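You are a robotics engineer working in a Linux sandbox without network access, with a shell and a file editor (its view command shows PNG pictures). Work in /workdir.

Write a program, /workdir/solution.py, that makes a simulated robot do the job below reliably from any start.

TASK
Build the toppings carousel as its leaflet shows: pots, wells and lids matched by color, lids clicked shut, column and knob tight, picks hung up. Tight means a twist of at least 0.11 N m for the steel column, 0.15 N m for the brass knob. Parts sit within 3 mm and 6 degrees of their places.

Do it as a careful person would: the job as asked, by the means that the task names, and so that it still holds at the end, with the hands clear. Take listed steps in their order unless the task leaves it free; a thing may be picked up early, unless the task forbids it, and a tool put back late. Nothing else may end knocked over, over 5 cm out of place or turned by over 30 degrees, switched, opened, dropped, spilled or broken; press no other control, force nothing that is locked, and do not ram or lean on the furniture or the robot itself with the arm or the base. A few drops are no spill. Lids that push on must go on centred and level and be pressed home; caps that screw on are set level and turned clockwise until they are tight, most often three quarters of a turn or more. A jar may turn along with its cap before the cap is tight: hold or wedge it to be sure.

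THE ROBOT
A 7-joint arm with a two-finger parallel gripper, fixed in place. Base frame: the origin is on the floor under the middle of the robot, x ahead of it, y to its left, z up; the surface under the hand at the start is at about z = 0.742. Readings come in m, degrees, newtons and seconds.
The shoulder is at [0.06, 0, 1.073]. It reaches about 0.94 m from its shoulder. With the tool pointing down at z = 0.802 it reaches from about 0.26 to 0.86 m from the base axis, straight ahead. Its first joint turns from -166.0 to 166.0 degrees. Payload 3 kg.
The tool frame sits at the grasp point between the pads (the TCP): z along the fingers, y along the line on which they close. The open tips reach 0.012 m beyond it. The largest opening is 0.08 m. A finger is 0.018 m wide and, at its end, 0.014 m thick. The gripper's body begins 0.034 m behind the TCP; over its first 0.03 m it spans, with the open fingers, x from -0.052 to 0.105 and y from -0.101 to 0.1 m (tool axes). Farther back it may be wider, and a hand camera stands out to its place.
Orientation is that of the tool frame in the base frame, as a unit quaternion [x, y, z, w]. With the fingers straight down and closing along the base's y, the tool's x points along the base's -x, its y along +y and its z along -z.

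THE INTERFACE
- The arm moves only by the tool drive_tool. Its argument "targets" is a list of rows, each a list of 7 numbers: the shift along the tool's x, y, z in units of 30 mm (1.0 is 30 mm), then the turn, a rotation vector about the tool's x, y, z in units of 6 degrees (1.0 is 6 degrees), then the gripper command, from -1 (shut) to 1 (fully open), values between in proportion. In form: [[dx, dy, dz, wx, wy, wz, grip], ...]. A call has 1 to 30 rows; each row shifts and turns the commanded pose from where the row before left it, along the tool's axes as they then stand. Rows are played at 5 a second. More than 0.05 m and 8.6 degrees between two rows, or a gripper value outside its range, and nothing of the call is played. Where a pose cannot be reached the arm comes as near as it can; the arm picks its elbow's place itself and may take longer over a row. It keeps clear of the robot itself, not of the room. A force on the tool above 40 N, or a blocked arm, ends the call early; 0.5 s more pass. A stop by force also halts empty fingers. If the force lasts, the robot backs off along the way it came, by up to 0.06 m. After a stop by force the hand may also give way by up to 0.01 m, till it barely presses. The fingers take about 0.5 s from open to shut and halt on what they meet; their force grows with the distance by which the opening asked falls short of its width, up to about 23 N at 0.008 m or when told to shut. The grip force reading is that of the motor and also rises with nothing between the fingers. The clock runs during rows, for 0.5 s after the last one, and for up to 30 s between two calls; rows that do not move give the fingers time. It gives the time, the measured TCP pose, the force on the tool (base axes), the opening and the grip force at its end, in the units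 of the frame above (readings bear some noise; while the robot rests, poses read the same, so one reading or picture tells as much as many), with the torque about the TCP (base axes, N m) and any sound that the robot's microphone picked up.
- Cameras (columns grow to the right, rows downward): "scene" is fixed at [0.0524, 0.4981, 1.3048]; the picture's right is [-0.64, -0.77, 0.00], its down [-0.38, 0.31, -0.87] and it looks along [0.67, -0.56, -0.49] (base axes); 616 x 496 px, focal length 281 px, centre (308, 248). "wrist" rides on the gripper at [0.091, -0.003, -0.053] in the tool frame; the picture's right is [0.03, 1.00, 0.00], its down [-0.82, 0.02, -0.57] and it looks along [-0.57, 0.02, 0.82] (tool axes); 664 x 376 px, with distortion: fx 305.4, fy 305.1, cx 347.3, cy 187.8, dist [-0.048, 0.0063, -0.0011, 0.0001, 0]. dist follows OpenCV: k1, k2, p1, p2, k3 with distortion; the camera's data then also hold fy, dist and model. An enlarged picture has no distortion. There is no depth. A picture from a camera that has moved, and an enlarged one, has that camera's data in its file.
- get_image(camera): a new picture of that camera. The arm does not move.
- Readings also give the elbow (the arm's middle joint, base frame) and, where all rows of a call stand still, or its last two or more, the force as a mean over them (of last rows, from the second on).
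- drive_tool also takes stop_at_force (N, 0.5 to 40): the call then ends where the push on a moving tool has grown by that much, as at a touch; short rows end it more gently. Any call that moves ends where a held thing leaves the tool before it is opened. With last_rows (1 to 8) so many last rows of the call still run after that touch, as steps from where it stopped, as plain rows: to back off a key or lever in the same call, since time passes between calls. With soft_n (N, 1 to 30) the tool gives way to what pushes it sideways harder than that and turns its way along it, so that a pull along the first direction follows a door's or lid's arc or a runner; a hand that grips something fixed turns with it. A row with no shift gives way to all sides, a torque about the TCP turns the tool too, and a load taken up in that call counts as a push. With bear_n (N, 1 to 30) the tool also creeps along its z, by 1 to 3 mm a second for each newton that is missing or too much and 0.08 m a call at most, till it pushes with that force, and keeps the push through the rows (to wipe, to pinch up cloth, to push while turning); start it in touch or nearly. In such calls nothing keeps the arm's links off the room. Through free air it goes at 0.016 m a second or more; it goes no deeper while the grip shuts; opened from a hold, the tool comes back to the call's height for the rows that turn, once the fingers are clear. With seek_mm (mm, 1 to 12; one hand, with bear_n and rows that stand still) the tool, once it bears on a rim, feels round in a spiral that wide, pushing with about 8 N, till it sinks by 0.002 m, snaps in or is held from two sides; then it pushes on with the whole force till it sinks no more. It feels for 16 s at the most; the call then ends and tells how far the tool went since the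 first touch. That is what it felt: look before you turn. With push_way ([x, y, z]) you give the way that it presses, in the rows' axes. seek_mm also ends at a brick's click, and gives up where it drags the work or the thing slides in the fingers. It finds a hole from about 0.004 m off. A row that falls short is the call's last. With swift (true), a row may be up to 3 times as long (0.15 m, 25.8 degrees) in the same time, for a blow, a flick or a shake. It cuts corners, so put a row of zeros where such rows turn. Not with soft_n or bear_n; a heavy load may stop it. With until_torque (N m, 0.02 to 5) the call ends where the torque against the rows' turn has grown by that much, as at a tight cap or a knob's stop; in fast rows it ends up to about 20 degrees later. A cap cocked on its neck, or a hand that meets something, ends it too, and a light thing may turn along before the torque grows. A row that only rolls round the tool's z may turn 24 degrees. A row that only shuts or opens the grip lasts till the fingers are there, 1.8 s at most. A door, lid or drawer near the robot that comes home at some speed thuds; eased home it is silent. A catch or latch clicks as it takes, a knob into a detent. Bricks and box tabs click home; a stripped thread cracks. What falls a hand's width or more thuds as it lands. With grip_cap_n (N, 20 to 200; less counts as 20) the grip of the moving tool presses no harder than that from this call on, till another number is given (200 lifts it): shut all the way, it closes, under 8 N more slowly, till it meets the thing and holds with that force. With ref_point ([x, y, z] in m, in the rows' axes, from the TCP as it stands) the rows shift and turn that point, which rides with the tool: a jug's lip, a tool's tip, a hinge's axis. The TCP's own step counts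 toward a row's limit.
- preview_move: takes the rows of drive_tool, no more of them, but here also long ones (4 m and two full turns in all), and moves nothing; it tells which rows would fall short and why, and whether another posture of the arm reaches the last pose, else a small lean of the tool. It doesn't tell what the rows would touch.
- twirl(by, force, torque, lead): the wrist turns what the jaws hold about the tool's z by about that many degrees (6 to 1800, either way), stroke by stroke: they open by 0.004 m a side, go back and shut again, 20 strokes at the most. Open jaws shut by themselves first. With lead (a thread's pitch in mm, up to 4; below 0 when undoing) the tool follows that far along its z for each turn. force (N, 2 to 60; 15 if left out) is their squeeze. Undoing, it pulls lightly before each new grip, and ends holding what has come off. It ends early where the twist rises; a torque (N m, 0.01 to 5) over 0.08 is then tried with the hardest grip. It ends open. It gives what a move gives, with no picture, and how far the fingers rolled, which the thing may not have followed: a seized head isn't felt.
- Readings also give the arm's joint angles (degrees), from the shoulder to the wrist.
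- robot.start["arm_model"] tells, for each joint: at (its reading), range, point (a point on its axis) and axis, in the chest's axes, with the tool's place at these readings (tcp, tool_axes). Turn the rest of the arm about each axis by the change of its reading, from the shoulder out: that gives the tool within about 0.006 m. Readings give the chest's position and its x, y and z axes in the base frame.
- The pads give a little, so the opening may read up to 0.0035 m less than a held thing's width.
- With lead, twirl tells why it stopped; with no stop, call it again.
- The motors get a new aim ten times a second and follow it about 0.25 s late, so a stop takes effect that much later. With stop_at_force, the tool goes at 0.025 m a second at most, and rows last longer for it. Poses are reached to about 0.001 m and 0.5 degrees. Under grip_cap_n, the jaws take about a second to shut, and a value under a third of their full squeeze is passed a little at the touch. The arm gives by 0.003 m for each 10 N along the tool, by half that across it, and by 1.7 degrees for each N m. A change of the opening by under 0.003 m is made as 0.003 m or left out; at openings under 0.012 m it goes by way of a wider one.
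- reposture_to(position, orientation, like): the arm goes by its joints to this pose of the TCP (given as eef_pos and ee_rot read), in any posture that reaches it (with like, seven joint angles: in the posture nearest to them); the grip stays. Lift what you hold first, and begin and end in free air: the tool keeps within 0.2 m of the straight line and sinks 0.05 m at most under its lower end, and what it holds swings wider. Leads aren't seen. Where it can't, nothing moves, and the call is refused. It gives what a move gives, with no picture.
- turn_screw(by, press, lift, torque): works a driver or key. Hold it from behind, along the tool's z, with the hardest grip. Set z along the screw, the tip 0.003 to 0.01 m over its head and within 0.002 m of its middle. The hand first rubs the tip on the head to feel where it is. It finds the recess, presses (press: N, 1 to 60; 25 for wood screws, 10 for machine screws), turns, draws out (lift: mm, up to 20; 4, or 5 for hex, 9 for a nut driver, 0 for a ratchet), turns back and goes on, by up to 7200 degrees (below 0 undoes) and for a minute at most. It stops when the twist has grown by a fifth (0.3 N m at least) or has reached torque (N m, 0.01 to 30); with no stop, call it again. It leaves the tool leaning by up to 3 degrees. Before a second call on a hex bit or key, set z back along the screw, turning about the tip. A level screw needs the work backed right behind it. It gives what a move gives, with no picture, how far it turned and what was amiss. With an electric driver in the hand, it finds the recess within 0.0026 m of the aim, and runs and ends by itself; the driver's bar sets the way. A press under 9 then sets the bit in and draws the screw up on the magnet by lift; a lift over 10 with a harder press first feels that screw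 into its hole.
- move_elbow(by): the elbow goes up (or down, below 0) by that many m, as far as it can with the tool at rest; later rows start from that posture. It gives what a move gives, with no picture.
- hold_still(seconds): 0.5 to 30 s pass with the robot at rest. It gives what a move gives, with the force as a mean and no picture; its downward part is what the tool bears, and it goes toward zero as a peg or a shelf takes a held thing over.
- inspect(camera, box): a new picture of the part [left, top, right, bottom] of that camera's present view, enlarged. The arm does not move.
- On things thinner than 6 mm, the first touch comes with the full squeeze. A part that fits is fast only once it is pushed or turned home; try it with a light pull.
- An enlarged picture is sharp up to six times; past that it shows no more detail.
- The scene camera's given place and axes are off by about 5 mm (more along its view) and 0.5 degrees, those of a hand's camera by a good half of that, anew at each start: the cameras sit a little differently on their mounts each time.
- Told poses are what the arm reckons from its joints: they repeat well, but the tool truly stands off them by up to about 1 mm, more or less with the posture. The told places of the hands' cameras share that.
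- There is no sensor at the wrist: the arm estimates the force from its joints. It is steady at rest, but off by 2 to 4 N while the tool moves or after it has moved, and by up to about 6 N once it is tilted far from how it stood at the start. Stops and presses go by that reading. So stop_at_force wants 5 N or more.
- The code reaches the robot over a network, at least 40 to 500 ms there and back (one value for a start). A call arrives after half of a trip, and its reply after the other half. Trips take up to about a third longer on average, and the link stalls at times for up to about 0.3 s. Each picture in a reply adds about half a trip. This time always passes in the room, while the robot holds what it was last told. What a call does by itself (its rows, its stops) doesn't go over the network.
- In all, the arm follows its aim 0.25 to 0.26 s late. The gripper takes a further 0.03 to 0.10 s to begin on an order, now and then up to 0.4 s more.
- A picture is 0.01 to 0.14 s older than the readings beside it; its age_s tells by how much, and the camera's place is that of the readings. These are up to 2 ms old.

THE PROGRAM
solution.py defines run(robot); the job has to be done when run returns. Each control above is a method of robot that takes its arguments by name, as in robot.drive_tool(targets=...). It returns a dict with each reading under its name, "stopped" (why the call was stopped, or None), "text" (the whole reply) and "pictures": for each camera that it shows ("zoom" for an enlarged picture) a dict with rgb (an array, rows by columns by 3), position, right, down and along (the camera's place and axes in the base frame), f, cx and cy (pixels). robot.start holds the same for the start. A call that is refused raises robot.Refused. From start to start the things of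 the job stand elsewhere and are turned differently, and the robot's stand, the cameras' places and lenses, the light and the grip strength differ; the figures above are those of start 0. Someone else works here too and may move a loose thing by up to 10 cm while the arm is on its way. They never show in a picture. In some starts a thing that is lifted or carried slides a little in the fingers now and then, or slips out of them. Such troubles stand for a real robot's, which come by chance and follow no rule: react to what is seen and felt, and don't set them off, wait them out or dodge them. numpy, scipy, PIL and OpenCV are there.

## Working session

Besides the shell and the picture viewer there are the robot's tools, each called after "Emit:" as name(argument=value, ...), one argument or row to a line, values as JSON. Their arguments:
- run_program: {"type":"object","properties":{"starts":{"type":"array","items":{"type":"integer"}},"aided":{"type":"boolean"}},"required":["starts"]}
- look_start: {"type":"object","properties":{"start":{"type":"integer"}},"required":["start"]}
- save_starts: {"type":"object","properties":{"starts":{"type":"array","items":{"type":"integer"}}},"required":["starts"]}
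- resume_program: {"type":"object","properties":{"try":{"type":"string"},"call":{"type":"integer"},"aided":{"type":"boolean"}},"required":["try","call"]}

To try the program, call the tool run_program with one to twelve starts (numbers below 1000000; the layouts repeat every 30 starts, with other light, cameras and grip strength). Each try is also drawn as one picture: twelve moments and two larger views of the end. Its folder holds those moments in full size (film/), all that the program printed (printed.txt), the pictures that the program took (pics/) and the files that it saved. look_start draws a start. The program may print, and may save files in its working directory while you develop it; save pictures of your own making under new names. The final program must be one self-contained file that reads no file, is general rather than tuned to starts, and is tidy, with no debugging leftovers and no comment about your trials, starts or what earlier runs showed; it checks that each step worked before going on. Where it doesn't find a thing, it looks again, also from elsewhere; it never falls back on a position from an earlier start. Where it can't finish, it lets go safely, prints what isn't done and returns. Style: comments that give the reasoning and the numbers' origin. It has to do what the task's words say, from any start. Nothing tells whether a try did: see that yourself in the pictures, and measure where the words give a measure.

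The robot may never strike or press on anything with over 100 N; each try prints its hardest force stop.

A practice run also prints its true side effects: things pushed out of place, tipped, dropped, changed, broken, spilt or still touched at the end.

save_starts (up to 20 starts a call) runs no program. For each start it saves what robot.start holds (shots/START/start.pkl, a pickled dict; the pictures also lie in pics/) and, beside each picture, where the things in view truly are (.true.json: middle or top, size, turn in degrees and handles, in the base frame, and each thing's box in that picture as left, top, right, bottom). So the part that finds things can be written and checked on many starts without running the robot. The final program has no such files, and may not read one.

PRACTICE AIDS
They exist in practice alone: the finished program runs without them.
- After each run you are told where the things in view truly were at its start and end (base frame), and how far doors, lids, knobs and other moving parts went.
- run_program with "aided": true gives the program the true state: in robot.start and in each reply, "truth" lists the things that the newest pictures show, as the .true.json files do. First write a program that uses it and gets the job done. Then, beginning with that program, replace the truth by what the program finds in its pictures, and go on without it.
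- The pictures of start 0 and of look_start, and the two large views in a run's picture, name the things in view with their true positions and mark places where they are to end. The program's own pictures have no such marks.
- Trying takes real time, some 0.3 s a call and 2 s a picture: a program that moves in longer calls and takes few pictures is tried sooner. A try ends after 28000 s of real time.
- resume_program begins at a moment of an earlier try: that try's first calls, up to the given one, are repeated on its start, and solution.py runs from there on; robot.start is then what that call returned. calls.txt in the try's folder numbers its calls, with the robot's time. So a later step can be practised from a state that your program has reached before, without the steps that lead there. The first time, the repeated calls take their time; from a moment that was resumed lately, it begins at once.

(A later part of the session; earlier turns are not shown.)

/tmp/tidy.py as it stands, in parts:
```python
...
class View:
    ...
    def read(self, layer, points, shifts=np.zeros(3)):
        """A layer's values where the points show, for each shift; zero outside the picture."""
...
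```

Emit:
run_program(
  starts=[50011,51002,52023,53014,54005,55026,56017,57029,58020,59018,60009,61000],
)

```text
start 50011: the program ran to its end; ended at 1357 s after 801 calls; force stops 0; side effects: none; picture: runs/059_start50011/film.png
truly, at the start (base frame, m): carousel base middle [0.679, 0.043, 0.783], turned -6.0 degrees; brass ring middle [0.47, 0.061, 0.754], turned 126.0 degrees; bamboo turntable middle [0.828, 0.214, 0.764], turned -165.0 degrees; pick hanger middle [0.398, -0.06, 0.756], turned 163.0 degrees; red topping pot middle [0.672, 0.331, 0.773], turned -19.0 degrees; blue topping pot middle [0.659, 0.183, 0.773], turned 103.0 degrees; green topping pot middle [0.441, 0.113, 0.773], turned -19.0 degrees; yellow topping pot middle [0.618, 0.275, 0.773], turned 102.0 degrees; purple topping pot middle [0.512, 0.215, 0.773], turned 57.0 degrees; fruit pick middle [0.774, -0.116, 0.796], turned 171.0 degrees; fruit pick middle [0.773, -0.16, 0.796], turned 14.0 degrees; fruit pick middle [0.772, -0.204, 0.796], turned -49.0 degrees; steel column middle [0.764, -0.037, 0.802], turned 84.0 degrees; brass knob middle [0.812, -0.056, 0.76], turned 57.0 degrees; red pot lid middle [0.568, -0.223, 0.755], turned -127.0 degrees; blue pot lid middle [0.71, -0.113, 0.755], turned -29.0 degrees
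truly, at the end (base frame, m): bamboo turntable middle [0.676, 0.042, 0.791], turned -178.0 degrees; pick hanger middle [0.677, 0.042, 0.898], turned 173.0 degrees; red topping pot middle [0.675, 0.101, 0.806], turned -72.0 degrees; blue topping pot middle [0.622, 0.058, 0.806], turned 116.0 degrees; green topping pot middle [0.644, -0.005, 0.806], turned 31.0 degrees; yellow topping pot middle [0.713, -0.005, 0.806], turned 154.0 degrees; purple topping pot middle [0.731, 0.062, 0.806], turned 62.0 degrees; fruit pick middle [0.695, 0.029, 0.889], turned 169.0 degrees; fruit pick middle [0.656, 0.033, 0.889], turned 134.0 degrees; fruit pick middle [0.68, 0.063, 0.889], turned -92.0 degrees; steel column middle [0.678, 0.042, 0.861], turned -163.0 degrees; brass knob middle [0.678, 0.042, 0.917], turned -154.0 degrees; red pot lid middle [0.675, 0.101, 0.829], turned 60.0 degrees; blue pot lid middle [0.622, 0.058, 0.829], turned -24.0 degrees; green pot lid middle [0.644, -0.005, 0.829], turned 132.0 degrees; yellow pot lid middle [0.713, -0.005, 0.829], turned 124.0 degrees
The carousel is built.

start 51002: the program ran to its end; ended at 1454 s after 726 calls; force stops 0; side effects: none; picture: runs/059_start51002/film.png
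truly, at the start (base frame, m): carousel base middle [0.597, 0.055, 0.772], turned 77.0 degrees; brass ring middle [0.648, -0.099, 0.741], turned 170.0 degrees; bamboo turntable middle [0.78, 0.284, 0.752], turned -82.0 degrees; pick hanger middle [0.405, -0.036, 0.743], turned 2.0 degrees; red topping pot middle [0.477, 0.44, 0.761], turned 75.0 degrees; blue topping pot middle [0.535, 0.326, 0.761], turned 74.0 degrees; green topping pot middle [0.638, 0.256, 0.761], turned -88.0 degrees; yellow topping pot middle [0.629, 0.359, 0.761], turned 90.0 degrees; purple topping pot middle [0.574, 0.206, 0.761], turned 74.0 degrees; fruit pick middle [0.771, -0.127, 0.785], turned 80.0 degrees; fruit pick middle [0.753, -0.171, 0.785], turned -56.0 degrees; fruit pick middle [0.735, -0.214, 0.785], turned 119.0 degrees; steel column middle [0.827, 0.1, 0.793], turned 71.0 degrees; brass knob middle [0.747, 0.119, 0.747], turned -153.0 degrees; red pot lid middle [0.602, -0.155, 0.742], turned 132.0 degrees; blue pot lid middle [0.733, 0.016, 0.742], turned 63.0 degrees
truly, at the end (base frame, m): bamboo turntable middle [0.597, 0.053, 0.781], turned -97.0 degrees; pick hanger middle [0.598, 0.054, 0.895], turned -5.0 degrees; red topping pot middle [0.535, 0.061, 0.796], turned 30.0 degrees; blue topping pot middle [0.571, -0.004, 0.796], turned 95.0 degrees; green topping pot middle [0.643, 0.011, 0.796], turned -117.0 degrees; yellow topping pot middle [0.653, 0.084, 0.796], turned 143.0 degrees; purple topping pot middle [0.585, 0.116, 0.796], turned 168.0 degrees; fruit pick middle [0.578, 0.068, 0.885], turned 31.0 degrees; fruit pick middle [0.596, 0.03, 0.885], turned 92.0 degrees; fruit pick middle [0.618, 0.063, 0.885], turned 88.0 degrees; steel column middle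 [0.598, 0.054, 0.856], turned -89.0 degrees; brass knob middle [0.598, 0.054, 0.916], turned 47.0 degrees; red pot lid middle [0.535, 0.061, 0.821], turned 175.0 degrees; blue pot lid middle [0.571, -0.004, 0.821], turned -11.0 degrees; green pot lid middle [0.643, 0.011, 0.821], turned -124.0 degrees; yellow pot lid middle [0.653, 0.084, 0.821], turned 103.0 degrees
The carousel is built.

start 52023: the program ran to its end; ended at 1403 s after 782 calls; force stops 0; side effects: none; picture: runs/059_start52023/film.png
truly, at the start (base frame, m): carousel base middle [0.574, 0.023, 0.769], turned -19.0 degrees; brass ring middle [0.667, -0.282, 0.739], turned -153.0 degrees; bamboo turntable middle [0.797, 0.379, 0.75], turned -105.0 degrees; pick hanger middle [0.448, 0.077, 0.741], turned -170.0 degrees; red topping pot middle [0.745, 0.207, 0.759], turned 26.0 degrees; blue topping pot middle [0.54, 0.124, 0.759], turned 77.0 degrees; green topping pot middle [0.532, 0.367, 0.759], turned -162.0 degrees; yellow topping pot middle [0.566, 0.289, 0.759], turned 175.0 degrees; purple topping pot middle [0.621, 0.171, 0.759], turned 65.0 degrees; fruit pick middle [0.799, -0.232, 0.783], turned 170.0 degrees; fruit pick middle [0.796, -0.278, 0.783], turned -10.0 degrees; fruit pick middle [0.793, -0.325, 0.783], turned 99.0 degrees; steel column middle [0.702, -0.013, 0.79], turned 91.0 degrees; brass knob middle [0.679, 0.047, 0.745], turned 170.0 degrees; red pot lid middle [0.448, -0.198, 0.74], turned -104.0 degrees; blue pot lid middle [0.559, -0.346, 0.74], turned 81.0 degrees
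truly, at the end (base frame, m): bamboo turntable middle [0.573, 0.022, 0.778], turned -144.0 degrees; pick hanger middle [0.574, 0.023, 0.891], turned -128.0 degrees; red topping pot middle [0.538, 0.073, 0.794], turned -17.0 degrees; blue topping pot middle [0.515, 0.005, 0.794], turned 49.0 degrees; green topping pot middle [0.572, -0.039, 0.794], turned -145.0 degrees; yellow topping pot middle [0.632, 0.004, 0.794], turned -113.0 degrees; purple topping pot middle [0.61, 0.073, 0.794], turned 85.0 degrees; fruit pick middle [0.595, 0.032, 0.881], turned 87.0 degrees; fruit pick middle [0.57, -0.001, 0.881], turned 141.0 degrees; fruit pick middle [0.555, 0.037, 0.881], turned 1.0 degrees; steel column middle [0.574, 0.023, 0.853], turned 77.0 degrees; brass knob middle [0.574, 0.023, 0.912], turned -94.0 degrees; red pot lid middle [0.538, 0.073, 0.818], turned 123.0 degrees; blue pot lid middle [0.515, 0.005, 0.818], turned 128.0 degrees; green pot lid middle [0.572, -0.039, 0.818], turned -44.0 degrees; yellow pot lid middle [0.632, 0.004, 0.818], turned 147.0 degrees
The carousel is built.

start 53014: the program ran to its end; ended at 1311 s after 731 calls; force stops 0; side effects: none; picture: runs/059_start53014/film.png
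truly, at the start (base frame, m): carousel base middle [0.667, 0.137, 0.774], turned -90.0 degrees; brass ring middle [0.758, -0.009, 0.745], turned 41.0 degrees; bamboo turntable middle [0.819, 0.357, 0.755], turned -84.0 degrees; pick hanger middle [0.616, -0.077, 0.747], turned -176.0 degrees; red topping pot middle [0.664, 0.344, 0.764], turned 121.0 degrees; blue topping pot middle [0.583, 0.298, 0.764], turned 72.0 degrees; green topping pot middle [0.544, 0.247, 0.764], turned -132.0 degrees; yellow topping pot middle [0.691, 0.435, 0.764], turned -29.0 degrees; purple topping pot middle [0.522, 0.331, 0.764], turned 67.0 degrees; fruit pick middle [0.807, -0.113, 0.787], turned -138.0 degrees; fruit pick middle [0.792, -0.155, 0.787], turned -47.0 degrees; fruit pick middle [0.777, -0.197, 0.787], turned 161.0 degrees; steel column middle [0.835, 0.076, 0.794], turned 107.0 degrees; brass knob middle [0.764, 0.167, 0.751], turned -139.0 degrees; red pot lid middle [0.604, 0.0, 0.746], turned -106.0 degrees; blue pot lid middle [0.622, -0.211, 0.746], turned -172.0 degrees
truly, at the end (base frame, m): bamboo turntable middle [0.667, 0.136, 0.783], turned -129.0 degrees; pick hanger middle [0.668, 0.137, 0.891], turned -158.0 degrees; red topping pot middle [0.621, 0.173, 0.798], turned 65.0 degrees; blue topping pot middle [0.618, 0.105, 0.798], turned 100.0 degrees; green topping pot middle [0.682, 0.079, 0.798], turned 7.0 degrees; yellow topping pot middle [0.725, 0.133, 0.798], turned 43.0 degrees; purple topping pot middle [0.688, 0.192, 0.798], turned 113.0 degrees; fruit pick middle [0.66, 0.157, 0.882], turned -170.0 degrees; fruit pick middle [0.69, 0.134, 0.882], turned 117.0 degrees; fruit pick middle [0.654, 0.119, 0.882], turned 124.0 degrees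; steel column middle [0.667, 0.137, 0.854], turned -78.0 degrees; brass knob middle [0.667, 0.137, 0.911], turned -83.0 degrees; red pot lid middle [0.621, 0.173, 0.821], turned 170.0 degrees; blue pot lid middle [0.618, 0.105, 0.821], turned -134.0 degrees; green pot lid middle [0.682, 0.079, 0.821], turned -151.0 degrees; yellow pot lid middle [0.725, 0.133, 0.821], turned -55.0 degrees
The carousel is built.

start 54005: the program ran to its end; ended at 1336 s after 735 calls; force stops 1, the hardest at 72 N; side effects: none; picture: runs/059_start54005/film.png
truly, at the start (base frame, m): carousel base middle [0.718, 0.123, 0.768], turned -75.0 degrees; brass ring middle [0.499, 0.155, 0.738], turned -106.0 degrees; bamboo turntable middle [0.831, 0.318, 0.749], turned -69.0 degrees; pick hanger middle [0.833, -0.255, 0.74], turned -74.0 degrees; red topping pot middle [0.593, 0.4, 0.758], turned -121.0 degrees; blue topping pot middle [0.504, 0.434, 0.758], turned 53.0 degrees; green topping pot middle [0.702, 0.521, 0.758], turned -147.0 degrees; yellow topping pot middle [0.589, 0.202, 0.758], turned 103.0 degrees; purple topping pot middle [0.601, 0.315, 0.758], turned -82.0 degrees; fruit pick middle [0.865, -0.006, 0.782], turned -30.0 degrees; fruit pick middle [0.844, -0.048, 0.782], turned -134.0 degrees; fruit pick middle [0.823, -0.089, 0.782], turned -4.0 degrees; steel column middle [0.771, -0.025, 0.789], turned 90.0 degrees; brass knob middle [0.825, 0.132, 0.744], turned 121.0 degrees; red pot lid middle [0.44, -0.022, 0.739], turned -90.0 degrees; blue pot lid middle [0.522, 0.066, 0.739], turned -10.0 degrees
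truly, at the end (base frame, m): bamboo turntable middle [0.718, 0.122, 0.777], turned -84.0 degrees; pick hanger middle [0.718, 0.123, 0.891], turned -34.0 degrees; red topping pot middle [0.657, 0.116, 0.793], turned 162.0 degrees; blue topping pot middle [0.704, 0.062, 0.793], turned -25.0 degrees; green topping pot middle [0.772, 0.091, 0.793], turned -72.0 degrees; yellow topping pot middle [0.764, 0.165, 0.793], turned 149.0 degrees; purple topping pot middle [0.692, 0.18, 0.793], turned 25.0 degrees; fruit pick middle [0.708, 0.144, 0.881], turned -97.0 degrees; fruit pick middle [0.705, 0.104, 0.881], turned -51.0 degrees; fruit pick middle [0.741, 0.122, 0.881], turned 169.0 degrees; steel column middle [0.718, 0.123, 0.852], turned -29.0 degrees; brass knob middle [0.718, 0.123, 0.911], turned 113.0 degrees; red pot lid middle [0.657, 0.116, 0.817], turned -158.0 degrees; blue pot lid middle [0.704, 0.062, 0.817], turned 6.0 degrees; green pot lid middle [0.772, 0.091, 0.817], turned -16.0 degrees; yellow pot lid middle [0.764, 0.165, 0.817], turned -48.0 degrees
Mishap: the blue pot is not where it was.
The carousel is built.

start 55026: the program ran to its end; ended at 1344 s after 753 calls; force stops 0; side effects: none; picture: runs/059_start55026/film.png
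truly, at the start (base frame, m): carousel base middle [0.651, 0.203, 0.775], turned 118.0 degrees; brass ring middle [0.441, -0.042, 0.745], turned 178.0 degrees; bamboo turntable middle [0.762, 0.41, 0.756], turned -82.0 degrees; pick hanger middle [0.716, -0.13, 0.747], turned -27.0 degrees; red topping pot middle [0.612, 0.488, 0.765], turned 131.0 degrees; blue topping pot middle [0.554, 0.367, 0.765], turned 106.0 degrees; green topping pot middle [0.416, 0.349, 0.765], turned 8.0 degrees; yellow topping pot middle [0.564, 0.542, 0.765], turned -176.0 degrees; purple topping pot middle [0.468, 0.292, 0.765], turned 72.0 degrees; fruit pick middle [0.783, -0.034, 0.789], turned -5.0 degrees; fruit pick middle [0.797, -0.078, 0.789], turned 155.0 degrees; fruit pick middle [0.812, -0.122, 0.789], turned -153.0 degrees; steel column middle [0.792, 0.149, 0.796], turned 99.0 degrees; brass knob middle [0.812, 0.232, 0.752], turned 101.0 degrees; red pot lid middle [0.457, 0.107, 0.746], turned 115.0 degrees; blue pot lid middle [0.487, 0.024, 0.746], turned 49.0 degrees
truly, at the end (base frame, m): bamboo turntable middle [0.651, 0.201, 0.784], turned -81.0 degrees; pick hanger middle [0.651, 0.203, 0.897], turned 13.0 degrees; red topping pot middle [0.59, 0.193, 0.8], turned 65.0 degrees; blue topping pot middle [0.64, 0.141, 0.8], turned 117.0 degrees; green topping pot middle [0.705, 0.173, 0.8], turned 155.0 degrees; yellow topping pot middle [0.694, 0.245, 0.8], turned -117.0 degrees; purple topping pot middle [0.622, 0.256, 0.8], turned -163.0 degrees; fruit pick middle [0.628, 0.211, 0.887], turned -45.0 degrees; fruit pick middle [0.667, 0.217, 0.887], turned -146.0 degrees; fruit pick middle [0.656, 0.18, 0.887], turned 5.0 degrees; steel column middle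 [0.651, 0.202, 0.858], turned 126.0 degrees; brass knob middle [0.651, 0.202, 0.917], turned -90.0 degrees; red pot lid middle [0.59, 0.193, 0.824], turned 64.0 degrees; blue pot lid middle [0.64, 0.141, 0.824], turned 93.0 degrees; green pot lid middle [0.705, 0.173, 0.824], turned 9.0 degrees; yellow pot lid middle [0.694, 0.245, 0.824], turned -133.0 degrees
The carousel is built.

start 56017: the program ran to its end; ended at 1341 s after 725 calls; force stops 0; side effects: none; picture: runs/059_start56017/film.png
truly, at the start (base frame, m): carousel base middle [0.568, 0.118, 0.773], turned 6.0 degrees; brass ring middle [0.336, -0.003, 0.745], turned 87.0 degrees; bamboo turntable middle [0.696, 0.43, 0.755], turned -53.0 degrees; pick hanger middle [0.413, 0.086, 0.747], turned 175.0 degrees; red topping pot middle [0.465, 0.472, 0.763], turned 144.0 degrees; blue topping pot middle [0.518, 0.443, 0.763], turned 153.0 degrees; green topping pot middle [0.344, 0.312, 0.763], turned -150.0 degrees; yellow topping pot middle [0.562, 0.288, 0.763], turned -72.0 degrees; purple topping pot middle [0.428, 0.286, 0.763], turned -99.0 degrees; fruit pick middle [0.729, 0.002, 0.786], turned -145.0 degrees; fruit pick middle [0.743, -0.039, 0.786], turned -13.0 degrees; fruit pick middle [0.757, -0.08, 0.786], turned -137.0 degrees; steel column middle [0.713, 0.093, 0.793], turned 123.0 degrees; brass knob middle [0.711, 0.252, 0.751], turned 134.0 degrees; red pot lid middle [0.632, -0.078, 0.745], turned 64.0 degrees; blue pot lid middle [0.762, -0.177, 0.745], turned 112.0 degrees
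truly, at the end (base frame, m): bamboo turntable middle [0.569, 0.116, 0.782], turned -86.0 degrees; pick hanger middle [0.569, 0.118, 0.888], turned 165.0 degrees; red topping pot middle [0.511, 0.113, 0.796], turned 64.0 degrees; blue topping pot middle [0.555, 0.061, 0.796], turned -156.0 degrees; green topping pot middle [0.617, 0.087, 0.796], turned -73.0 degrees; yellow topping pot middle [0.613, 0.155, 0.796], turned -60.0 degrees; purple topping pot middle [0.546, 0.171, 0.796], turned 7.0 degrees; fruit pick middle [0.584, 0.103, 0.879], turned -102.0 degrees; fruit pick middle [0.575, 0.139, 0.879], turned -71.0 degrees; fruit pick middle [0.548, 0.113, 0.879], turned -179.0 degrees; steel column middle [0.568, 0.117, 0.852], turned 128.0 degrees; brass knob middle [0.568, 0.117, 0.907], turned 84.0 degrees; red pot lid middle [0.511, 0.113, 0.819], turned 72.0 degrees; blue pot lid middle [0.555, 0.061, 0.819], turned 102.0 degrees; green pot lid middle [0.617, 0.087, 0.819], turned -25.0 degrees; yellow pot lid middle [0.613, 0.155, 0.819], turned 46.0 degrees
Mishap: it slipped out of the fingers.
The carousel is built.

start 57029: the program ran to its end; ended at 1253 s after 714 calls; force stops 0; side effects: none; picture: runs/059_start57029/film.png
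truly, at the start (base frame, m): carousel base middle [0.517, 0.331, 0.776], turned 88.0 degrees; brass ring middle [0.459, -0.013, 0.746], turned 51.0 degrees; bamboo turntable middle [0.69, 0.607, 0.756], turned -81.0 degrees; pick hanger middle [0.68, 0.192, 0.748], turned -97.0 degrees; red topping pot middle [0.384, 0.38, 0.765], turned -150.0 degrees; blue topping pot middle [0.442, 0.494, 0.765], turned -155.0 degrees; green topping pot middle [0.537, 0.548, 0.765], turned -180.0 degrees; yellow topping pot middle [0.564, 0.489, 0.765], turned -131.0 degrees; purple topping pot middle [0.516, 0.628, 0.765], turned 85.0 degrees; fruit pick middle [0.725, 0.062, 0.789], turned 131.0 degrees; fruit pick middle [0.748, 0.022, 0.789], turned -134.0 degrees; fruit pick middle [0.772, -0.018, 0.789], turned -142.0 degrees; steel column middle [0.757, 0.288, 0.797], turned 130.0 degrees; brass knob middle [0.708, 0.335, 0.752], turned -24.0 degrees; red pot lid middle [0.47, 0.064, 0.746], turned 108.0 degrees; blue pot lid middle [0.439, 0.25, 0.746], turned 28.0 degrees
truly, at the end (base frame, m): bamboo turntable middle [0.516, 0.33, 0.785], turned -115.0 degrees; pick hanger middle [0.517, 0.331, 0.897], turned -85.0 degrees; red topping pot middle [0.46, 0.356, 0.8], turned -149.0 degrees; blue topping pot middle [0.475, 0.286, 0.8], turned -156.0 degrees; green topping pot middle [0.545, 0.277, 0.8], turned -160.0 degrees; yellow topping pot middle [0.576, 0.343, 0.8], turned -65.0 degrees; purple topping pot middle [0.524, 0.392, 0.8], turned 160.0 degrees; fruit pick middle [0.53, 0.312, 0.888], turned -178.0 degrees; fruit pick middle [0.493, 0.328, 0.888], turned -164.0 degrees; fruit pick middle [0.526, 0.351, 0.888], turned -170.0 degrees; steel column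 middle [0.517, 0.331, 0.859], turned -134.0 degrees; brass knob middle [0.517, 0.331, 0.918], turned 79.0 degrees; red pot lid middle [0.46, 0.356, 0.824], turned 6.0 degrees; blue pot lid middle [0.475, 0.286, 0.824], turned -39.0 degrees; green pot lid middle [0.545, 0.277, 0.824], turned -119.0 degrees; yellow pot lid middle [0.576, 0.343, 0.824], turned -6.0 degrees
The carousel is built.

start 58020: the program ran to its end; ended at 1421 s after 710 calls; force stops 0; side effects: none; picture: runs/059_start58020/film.png
truly, at the start (base frame, m): carousel base middle [0.535, 0.091, 0.775], turned -80.0 degrees; brass ring middle [0.693, -0.206, 0.747], turned 169.0 degrees; bamboo turntable middle [0.786, 0.208, 0.757], turned -78.0 degrees; pick hanger middle [0.503, -0.038, 0.749], turned 35.0 degrees; red topping pot middle [0.409, 0.214, 0.765], turned -74.0 degrees; blue topping pot middle [0.638, 0.37, 0.765], turned 112.0 degrees; green topping pot middle [0.561, 0.254, 0.765], turned -139.0 degrees; yellow topping pot middle [0.393, 0.277, 0.765], turned -166.0 degrees; purple topping pot middle [0.651, 0.219, 0.765], turned 62.0 degrees; fruit pick middle [0.811, -0.105, 0.788], turned 75.0 degrees; steel column middle [0.782, 0.054, 0.794], turned 98.0 degrees; brass knob middle [0.685, 0.126, 0.753], turned 54.0 degrees; red pot lid middle [0.668, -0.088, 0.748], turned 44.0 degrees; blue pot lid middle [0.589, -0.173, 0.748], turned 33.0 degrees; green pot lid middle [0.762, -0.285, 0.748], turned 107.0 degrees; yellow pot lid middle [0.487, -0.265, 0.748], turned 176.0 degrees
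truly, at the end (base frame, m): bamboo turntable middle [0.535, 0.089, 0.783], turned -90.0 degrees; pick hanger middle [0.535, 0.091, 0.887], turned 44.0 degrees; red topping pot middle [0.479, 0.09, 0.797], turned -94.0 degrees; blue topping pot middle [0.517, 0.036, 0.797], turned 150.0 degrees; green topping pot middle [0.581, 0.057, 0.797], turned -72.0 degrees; yellow topping pot middle [0.581, 0.124, 0.797], turned -154.0 degrees; purple topping pot middle [0.518, 0.144, 0.797], turned -160.0 degrees; fruit pick middle [0.515, 0.086, 0.878], turned 35.0 degrees; fruit pick middle [0.541, 0.111, 0.878], turned -139.0 degrees; fruit pick middle [0.549, 0.076, 0.878], turned -172.0 degrees; steel column middle [0.535, 0.091, 0.852], turned -115.0 degrees; brass knob middle [0.535, 0.091, 0.906], turned -145.0 degrees; red pot lid middle [0.479, 0.09, 0.82], turned 87.0 degrees; blue pot lid middle [0.517, 0.036, 0.82], turned 75.0 degrees; green pot lid middle [0.581, 0.057, 0.82], turned 176.0 degrees; yellow pot lid middle [0.581, 0.124, 0.82], turned -35.0 degrees
The carousel is built.

start 59018: the program ran to its end; ended at 1621 s after 733 calls; force stops 0; side effects: none; picture: runs/059_start59018/film.png
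truly, at the start (base frame, m): carousel base middle [0.338, 0.403, 0.772], turned -128.0 degrees; brass ring middle [0.7, 0.401, 0.744], turned 38.0 degrees; bamboo turntable middle [0.263, 0.817, 0.754], turned -131.0 degrees; pick hanger middle [0.635, 0.313, 0.746], turned 66.0 degrees; red topping pot middle [0.276, 0.607, 0.762], turned 51.0 degrees; blue topping pot middle [0.146, 0.627, 0.762], turned 43.0 degrees; green topping pot middle [0.053, 0.474, 0.762], turned -143.0 degrees; yellow topping pot middle [0.088, 0.704, 0.762], turned -159.0 degrees; purple topping pot middle [0.264, 0.541, 0.762], turned 151.0 degrees; fruit pick middle [0.583, 0.549, 0.785], turned 0.0 degrees; fruit pick middle [0.61, 0.516, 0.785], turned 19.0 degrees; fruit pick middle [0.638, 0.483, 0.785], turned -93.0 degrees; steel column middle [0.524, 0.626, 0.791], turned 175.0 degrees; brass knob middle [0.379, 0.579, 0.75], turned 91.0 degrees; red pot lid middle [0.508, 0.324, 0.745], turned -79.0 degrees; blue pot lid middle [0.333, 0.27, 0.745], turned 20.0 degrees
truly, at the end (base frame, m): bamboo turntable middle [0.337, 0.401, 0.78], turned -107.0 degrees; pick hanger middle [0.337, 0.403, 0.885], turned 97.0 degrees; red topping pot middle [0.283, 0.418, 0.795], turned 29.0 degrees; yellow topping pot middle [0.392, 0.421, 0.795], turned -123.0 degrees; purple topping pot middle [0.336, 0.46, 0.795], turned -166.0 degrees; fruit pick middle [0.325, 0.419, 0.876], turned -51.0 degrees; fruit pick middle [0.358, 0.406, 0.876], turned 54.0 degrees; fruit pick middle [0.329, 0.383, 0.876], turned -149.0 degrees; steel column middle [0.338, 0.403, 0.849], turned 2.0 degrees; brass knob middle [0.338, 0.403, 0.904], turned -4.0 degrees; red pot lid middle [0.283,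 0.418, 0.817], turned 139.0 degrees; yellow pot lid middle [0.392, 0.421, 0.817], turned -157.0 degrees; purple pot lid middle [0.336, 0.46, 0.817], turned -170.0 degrees; pick block middle [0.61, 0.516, 0.765], turned -50.0 degrees
Mishap: the hanger is not where it was.
The carousel is built.

start 60009: the program ran to its end; ended at 1468 s after 821 calls; force stops 0; side effects: none; picture: runs/059_start60009/film.png
truly, at the start (base frame, m): carousel base middle [0.543, 0.082, 0.771], turned -79.0 degrees; brass ring middle [0.736, -0.033, 0.744], turned 34.0 degrees; bamboo turntable middle [0.816, 0.274, 0.753], turned -19.0 degrees; pick hanger middle [0.565, -0.021, 0.746], turned -110.0 degrees; red topping pot middle [0.704, 0.345, 0.762], turned 55.0 degrees; blue topping pot middle [0.505, 0.231, 0.762], turned 96.0 degrees; green topping pot middle [0.555, 0.302, 0.762], turned -29.0 degrees; yellow topping pot middle [0.617, 0.436, 0.762], turned -180.0 degrees; purple topping pot middle [0.628, 0.252, 0.762], turned 160.0 degrees; fruit pick middle [0.818, -0.155, 0.784], turned 175.0 degrees; fruit pick middle [0.819, -0.197, 0.784], turned 73.0 degrees; fruit pick middle [0.82, -0.239, 0.784], turned -23.0 degrees; steel column middle [0.857, 0.118, 0.79], turned 67.0 degrees; brass knob middle [0.653, 0.076, 0.75], turned -87.0 degrees; red pot lid middle [0.645, -0.362, 0.744], turned 19.0 degrees; blue pot lid middle [0.588, -0.125, 0.744], turned -72.0 degrees
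truly, at the end (base frame, m): bamboo turntable middle [0.543, 0.081, 0.779], turned -59.0 degrees; pick hanger middle [0.542, 0.083, 0.882], turned -36.0 degrees; red topping pot middle [0.494, 0.053, 0.793], turned 54.0 degrees; blue topping pot middle [0.555, 0.028, 0.793], turned -150.0 degrees; green topping pot middle [0.598, 0.077, 0.793], turned 31.0 degrees; yellow topping pot middle [0.564, 0.134, 0.793], turned -65.0 degrees; purple topping pot middle [0.501, 0.118, 0.793], turned 175.0 degrees; fruit pick middle [0.564, 0.08, 0.873], turned -71.0 degrees; fruit pick middle [0.534, 0.102, 0.873], turned 94.0 degrees; fruit pick middle [0.53, 0.066, 0.873], turned -60.0 degrees; steel column middle [0.543, 0.083, 0.847], turned -111.0 degrees; brass knob middle [0.543, 0.083, 0.9], turned -11.0 degrees; red pot lid middle [0.494, 0.053, 0.815], turned 89.0 degrees; blue pot lid middle [0.555, 0.028, 0.815], turned -11.0 degrees; green pot lid middle [0.598, 0.077, 0.815], turned -26.0 degrees; yellow pot lid middle [0.564, 0.134, 0.815], turned 91.0 degrees
Mishap: it slipped out of the fingers.
The carousel is built.

start 61000: the program ran to its end; ended at 1383 s after 747 calls; force stops 0; side effects: none; picture: runs/059_start61000/film.png
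truly, at the start (base frame, m): carousel base middle [0.549, 0.121, 0.779], turned 80.0 degrees; brass ring middle [0.609, -0.072, 0.751], turned 127.0 degrees; bamboo turntable middle [0.747, 0.279, 0.761], turned -78.0 degrees; pick hanger middle [0.672, -0.243, 0.753], turned 85.0 degrees; red topping pot middle [0.421, 0.313, 0.77], turned -150.0 degrees; blue topping pot middle [0.457, 0.14, 0.77], turned -67.0 degrees; green topping pot middle [0.401, 0.25, 0.77], turned 69.0 degrees; yellow topping pot middle [0.604, 0.319, 0.77], turned -155.0 degrees; purple topping pot middle [0.583, 0.251, 0.77], turned 81.0 degrees; fruit pick middle [0.781, -0.106, 0.792], turned 0.0 degrees; fruit pick middle [0.788, -0.149, 0.792], turned -153.0 degrees; fruit pick middle [0.795, -0.192, 0.792], turned -170.0 degrees; steel column middle [0.661, 0.108, 0.799], turned 85.0 degrees; brass knob middle [0.741, 0.144, 0.757], turned 172.0 degrees; red pot lid middle [0.379, -0.266, 0.752], turned 103.0 degrees; blue pot lid middle [0.499, -0.249, 0.752], turned 169.0 degrees
truly, at the end (base frame, m): bamboo turntable middle [0.549, 0.12, 0.788], turned -70.0 degrees; pick hanger middle [0.549, 0.121, 0.893], turned 99.0 degrees; red topping pot middle [0.495, 0.101, 0.802], turned -176.0 degrees; blue topping pot middle [0.55, 0.063, 0.802], turned -74.0 degrees; green topping pot middle [0.604, 0.104, 0.802], turned 172.0 degrees; yellow topping pot middle [0.581, 0.169, 0.802], turned -150.0 degrees; purple topping pot middle [0.513, 0.166, 0.802], turned -180.0 degrees; fruit pick middle [0.569, 0.125, 0.884], turned 26.0 degrees; fruit pick middle [0.536, 0.139, 0.884], turned 115.0 degrees; fruit pick middle [0.541, 0.1, 0.884], turned -14.0 degrees; steel column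 middle [0.549, 0.121, 0.857], turned -93.0 degrees; brass knob middle [0.549, 0.121, 0.912], turned -118.0 degrees; red pot lid middle [0.495, 0.101, 0.825], turned 47.0 degrees; blue pot lid middle [0.55, 0.063, 0.825], turned -151.0 degrees; green pot lid middle [0.604, 0.104, 0.825], turned -69.0 degrees; yellow pot lid middle [0.581, 0.169, 0.825], turned 96.0 degrees
Mishap: the red lid is not where it was.
The carousel is built.
```

```bash
cd /workdir && cat dev/endm.py; python3 dev/endm.py 059_ 0 6; python3 dev/endm.py 059_ 6 12; ls /tmp/a*.png; grep -v -E 's (drive_tool|inspect)$' runs/059_start54005/calls.txt
```

```text
import sys,glob,os
from PIL import Image, ImageDraw
runs=sorted(glob.glob('runs/%s*'%sys.argv[1]),key=lambda d:int(d.split('start')[1]))
a,b=int(sys.argv[2]),int(sys.argv[3])
runs=runs[a:b]
N=6;S=250
M=Image.new('RGB',(N*S,len(runs)*S))
for r,d in enumerate(runs):
    ps=sorted(glob.glob(d+'/pics/*.png'),key=lambda p:int(os.path.basename(p).split('_')[0]))[-N:]
    for c,p in enumerate(ps):
        im=Image.open(p).convert('RGB'); im.thumbnail((S,S))
        M.paste(im,(c*S,r*S)); ImageDraw.Draw(M).text((c*S+3,r*S+3),d.split('start')[1]+' '+os.path.basename(p)[:4],fill=(255,255,0))
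M.save('/tmp/a%d.png'%a)
/tmp/a.png
/tmp/a0.png
/tmp/a1.png
/tmp/a6.png
147 317.5 s twirl
159 354.1 s twirl
579 1028.5 s twirl
591 1102.9 s twirl
603 1140.7 s twirl
735 1335.5 s reposture_to
```

View /tmp/a0.png

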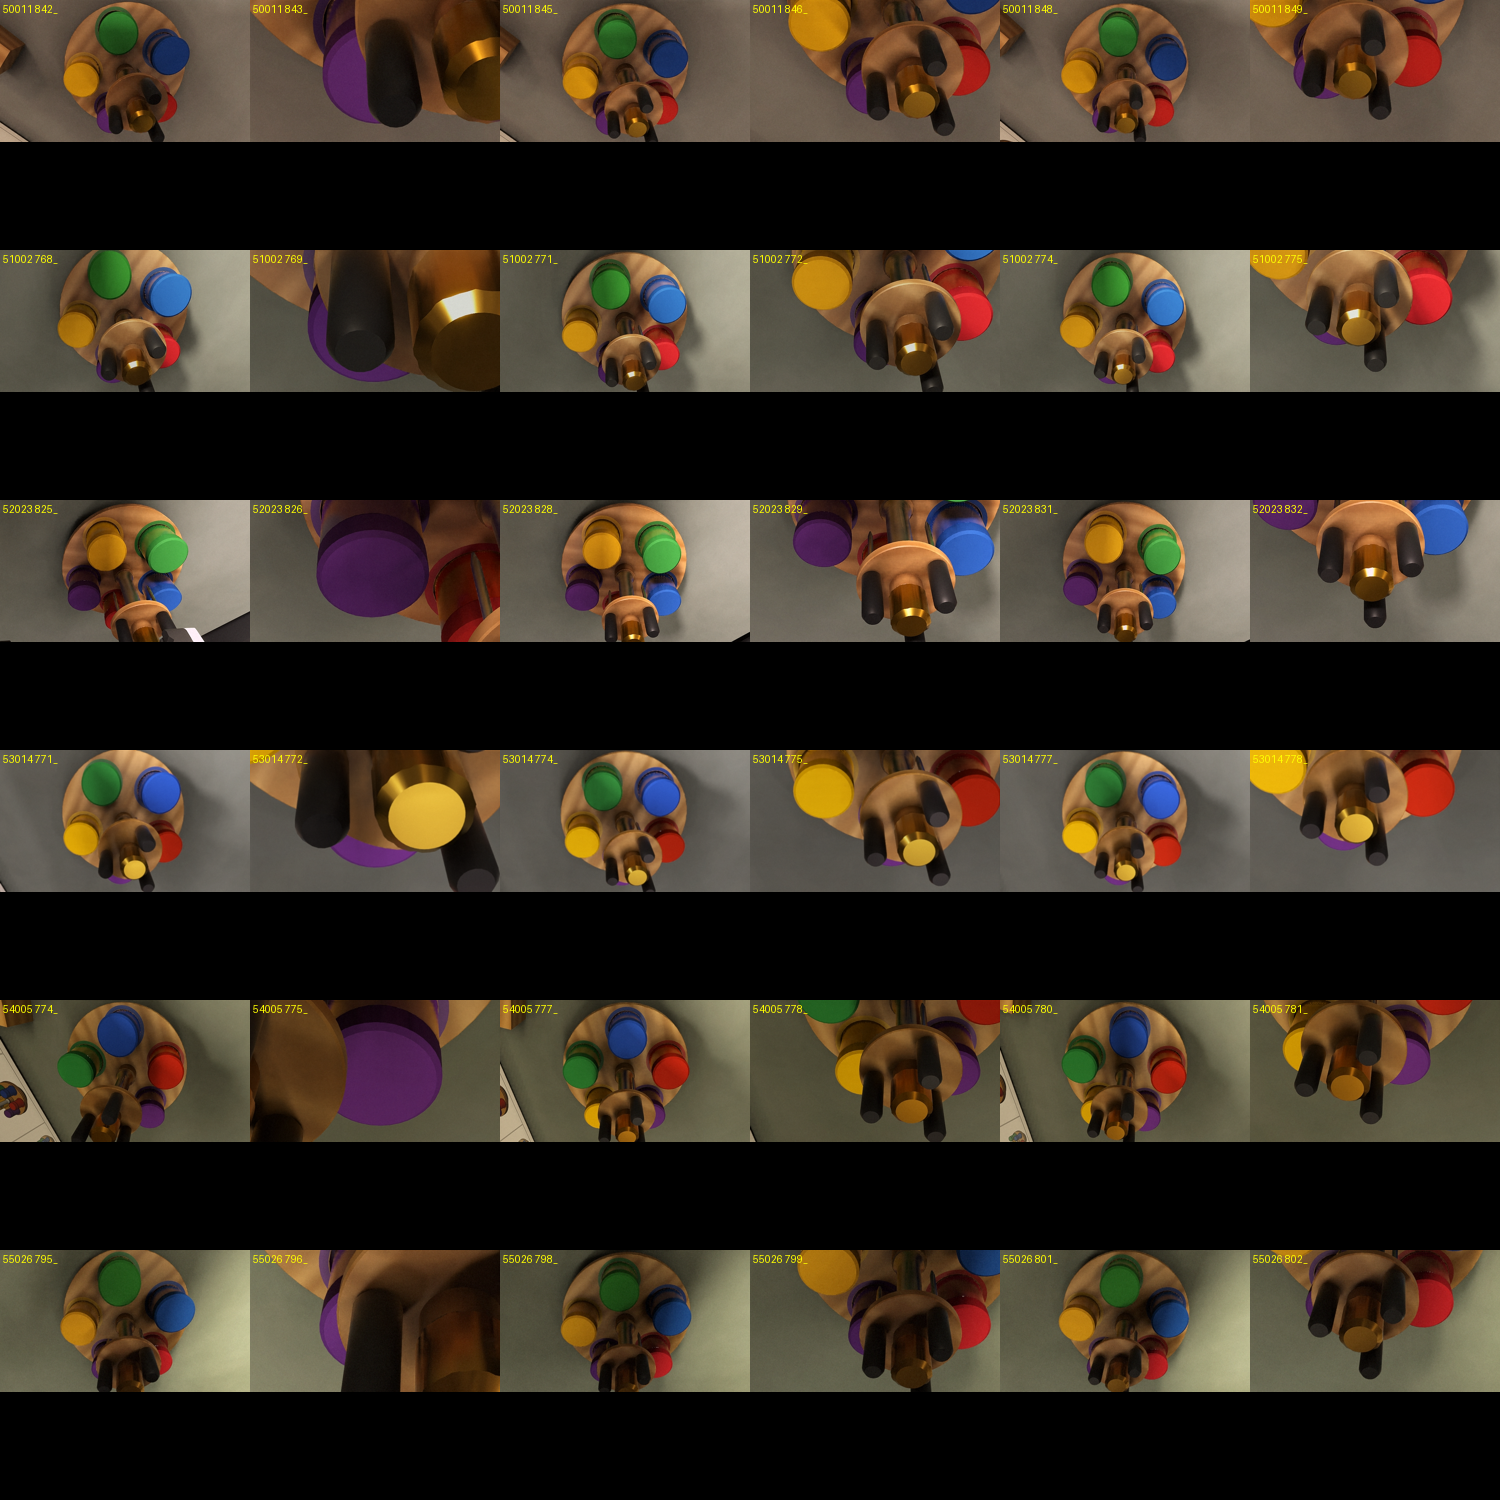

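```bash
cd /workdir && python3 - <<'E'
import re
s=open('dev/endm.py').read()
s=s.replace("(N*S,len(runs)*S)","(N*S,len(runs)*143)").replace("r*S","r*143")
open('dev/endm.py','w').write(s)
E
python3 dev/endm.py 059_ 6 12; sed -n '140,175p;572,620p' runs/059_start54005/calls.txt | tr '\n' ';'; grep -n 'DEV' src/*.py | cut -c1-260; cat dev/mk.sh
```

```text
140 249.6 s drive_tool;141 250.4 s drive_tool;142 251.2 s drive_tool;143 252.0 s drive_tool;144 252.1 s inspect;145 255.0 s drive_tool;146 256.2 s drive_tool;147 317.5 s twirl;148 318.5 s drive_tool;149 321.9 s drive_tool;150 323.1 s drive_tool;151 324.1 s drive_tool;152 325.1 s drive_tool;153 326.3 s drive_tool;154 327.3 s drive_tool;155 328.5 s drive_tool;156 329.7 s drive_tool;157 330.7 s drive_tool;158 331.9 s drive_tool;159 354.1 s twirl;160 355.1 s drive_tool;161 356.3 s drive_tool;162 357.3 s drive_tool;163 358.3 s drive_tool;164 359.5 s drive_tool;165 360.5 s drive_tool;166 361.7 s drive_tool;167 362.9 s drive_tool;168 363.9 s drive_tool;169 365.1 s drive_tool;170 367.9 s drive_tool;171 368.1 s inspect;172 368.7 s inspect;173 374.0 s drive_tool;174 374.1 s inspect;175 376.6 s drive_tool;572 963.2 s drive_tool;573 964.0 s drive_tool;574 964.8 s drive_tool;575 965.6 s drive_tool;576 965.7 s inspect;577 967.8 s drive_tool;578 969.0 s drive_tool;579 1028.5 s twirl;580 1029.5 s drive_tool;581 1032.9 s drive_tool;582 1034.1 s drive_tool;583 1035.1 s drive_tool;584 1036.3 s drive_tool;585 1037.5 s drive_tool;586 1038.5 s drive_tool;587 1039.7 s drive_tool;588 1040.9 s drive_tool;589 1041.9 s drive_tool;590 1043.4 s drive_tool;591 1102.9 s twirl;592 1103.9 s drive_tool;593 1107.4 s drive_tool;594 1108.6 s drive_tool;595 1109.6 s drive_tool;596 1110.8 s drive_tool;597 1112.0 s drive_tool;598 1113.0 s drive_tool;599 1114.2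 s drive_tool;600 1115.4 s drive_tool;601 1116.4 s drive_tool;602 1117.6 s drive_tool;603 1140.7 s twirl;604 1141.7 s drive_tool;605 1142.9 s drive_tool;606 1143.9 s drive_tool;607 1145.1 s drive_tool;608 1146.3 s drive_tool;609 1147.3 s drive_tool;610 1148.5 s drive_tool;611 1149.7 s drive_tool;612 1150.7 s drive_tool;613 1151.9 s drive_tool;614 1154.8 s drive_tool;615 1154.9 s inspect;616 1155.6 s inspect;617 1161.7 s drive_tool;618 1161.8 s inspect;619 1164.3 s drive_tool;620 1165.1 s drive_tool;src/p3_table.py:90:            self.offers = getattr(self, "offers", []) + offers  #DEV
src/p3_table.py:97:                    self.scores = {**getattr(self, "scores", {}), name: score}  #DEV
src/p3_table.py:127:        self.offers = found  #DEV
# usage: mk.sh [stop name] [extra tail]
cd /workdir; (cat src/p*.py | grep -v '#DEV'; echo "STOP='$1'"; cat dev/t_log.py $2) > solution.py; python3 -c "import solution" && python3 -m pyflakes solution.py 2>/dev/null | head
```

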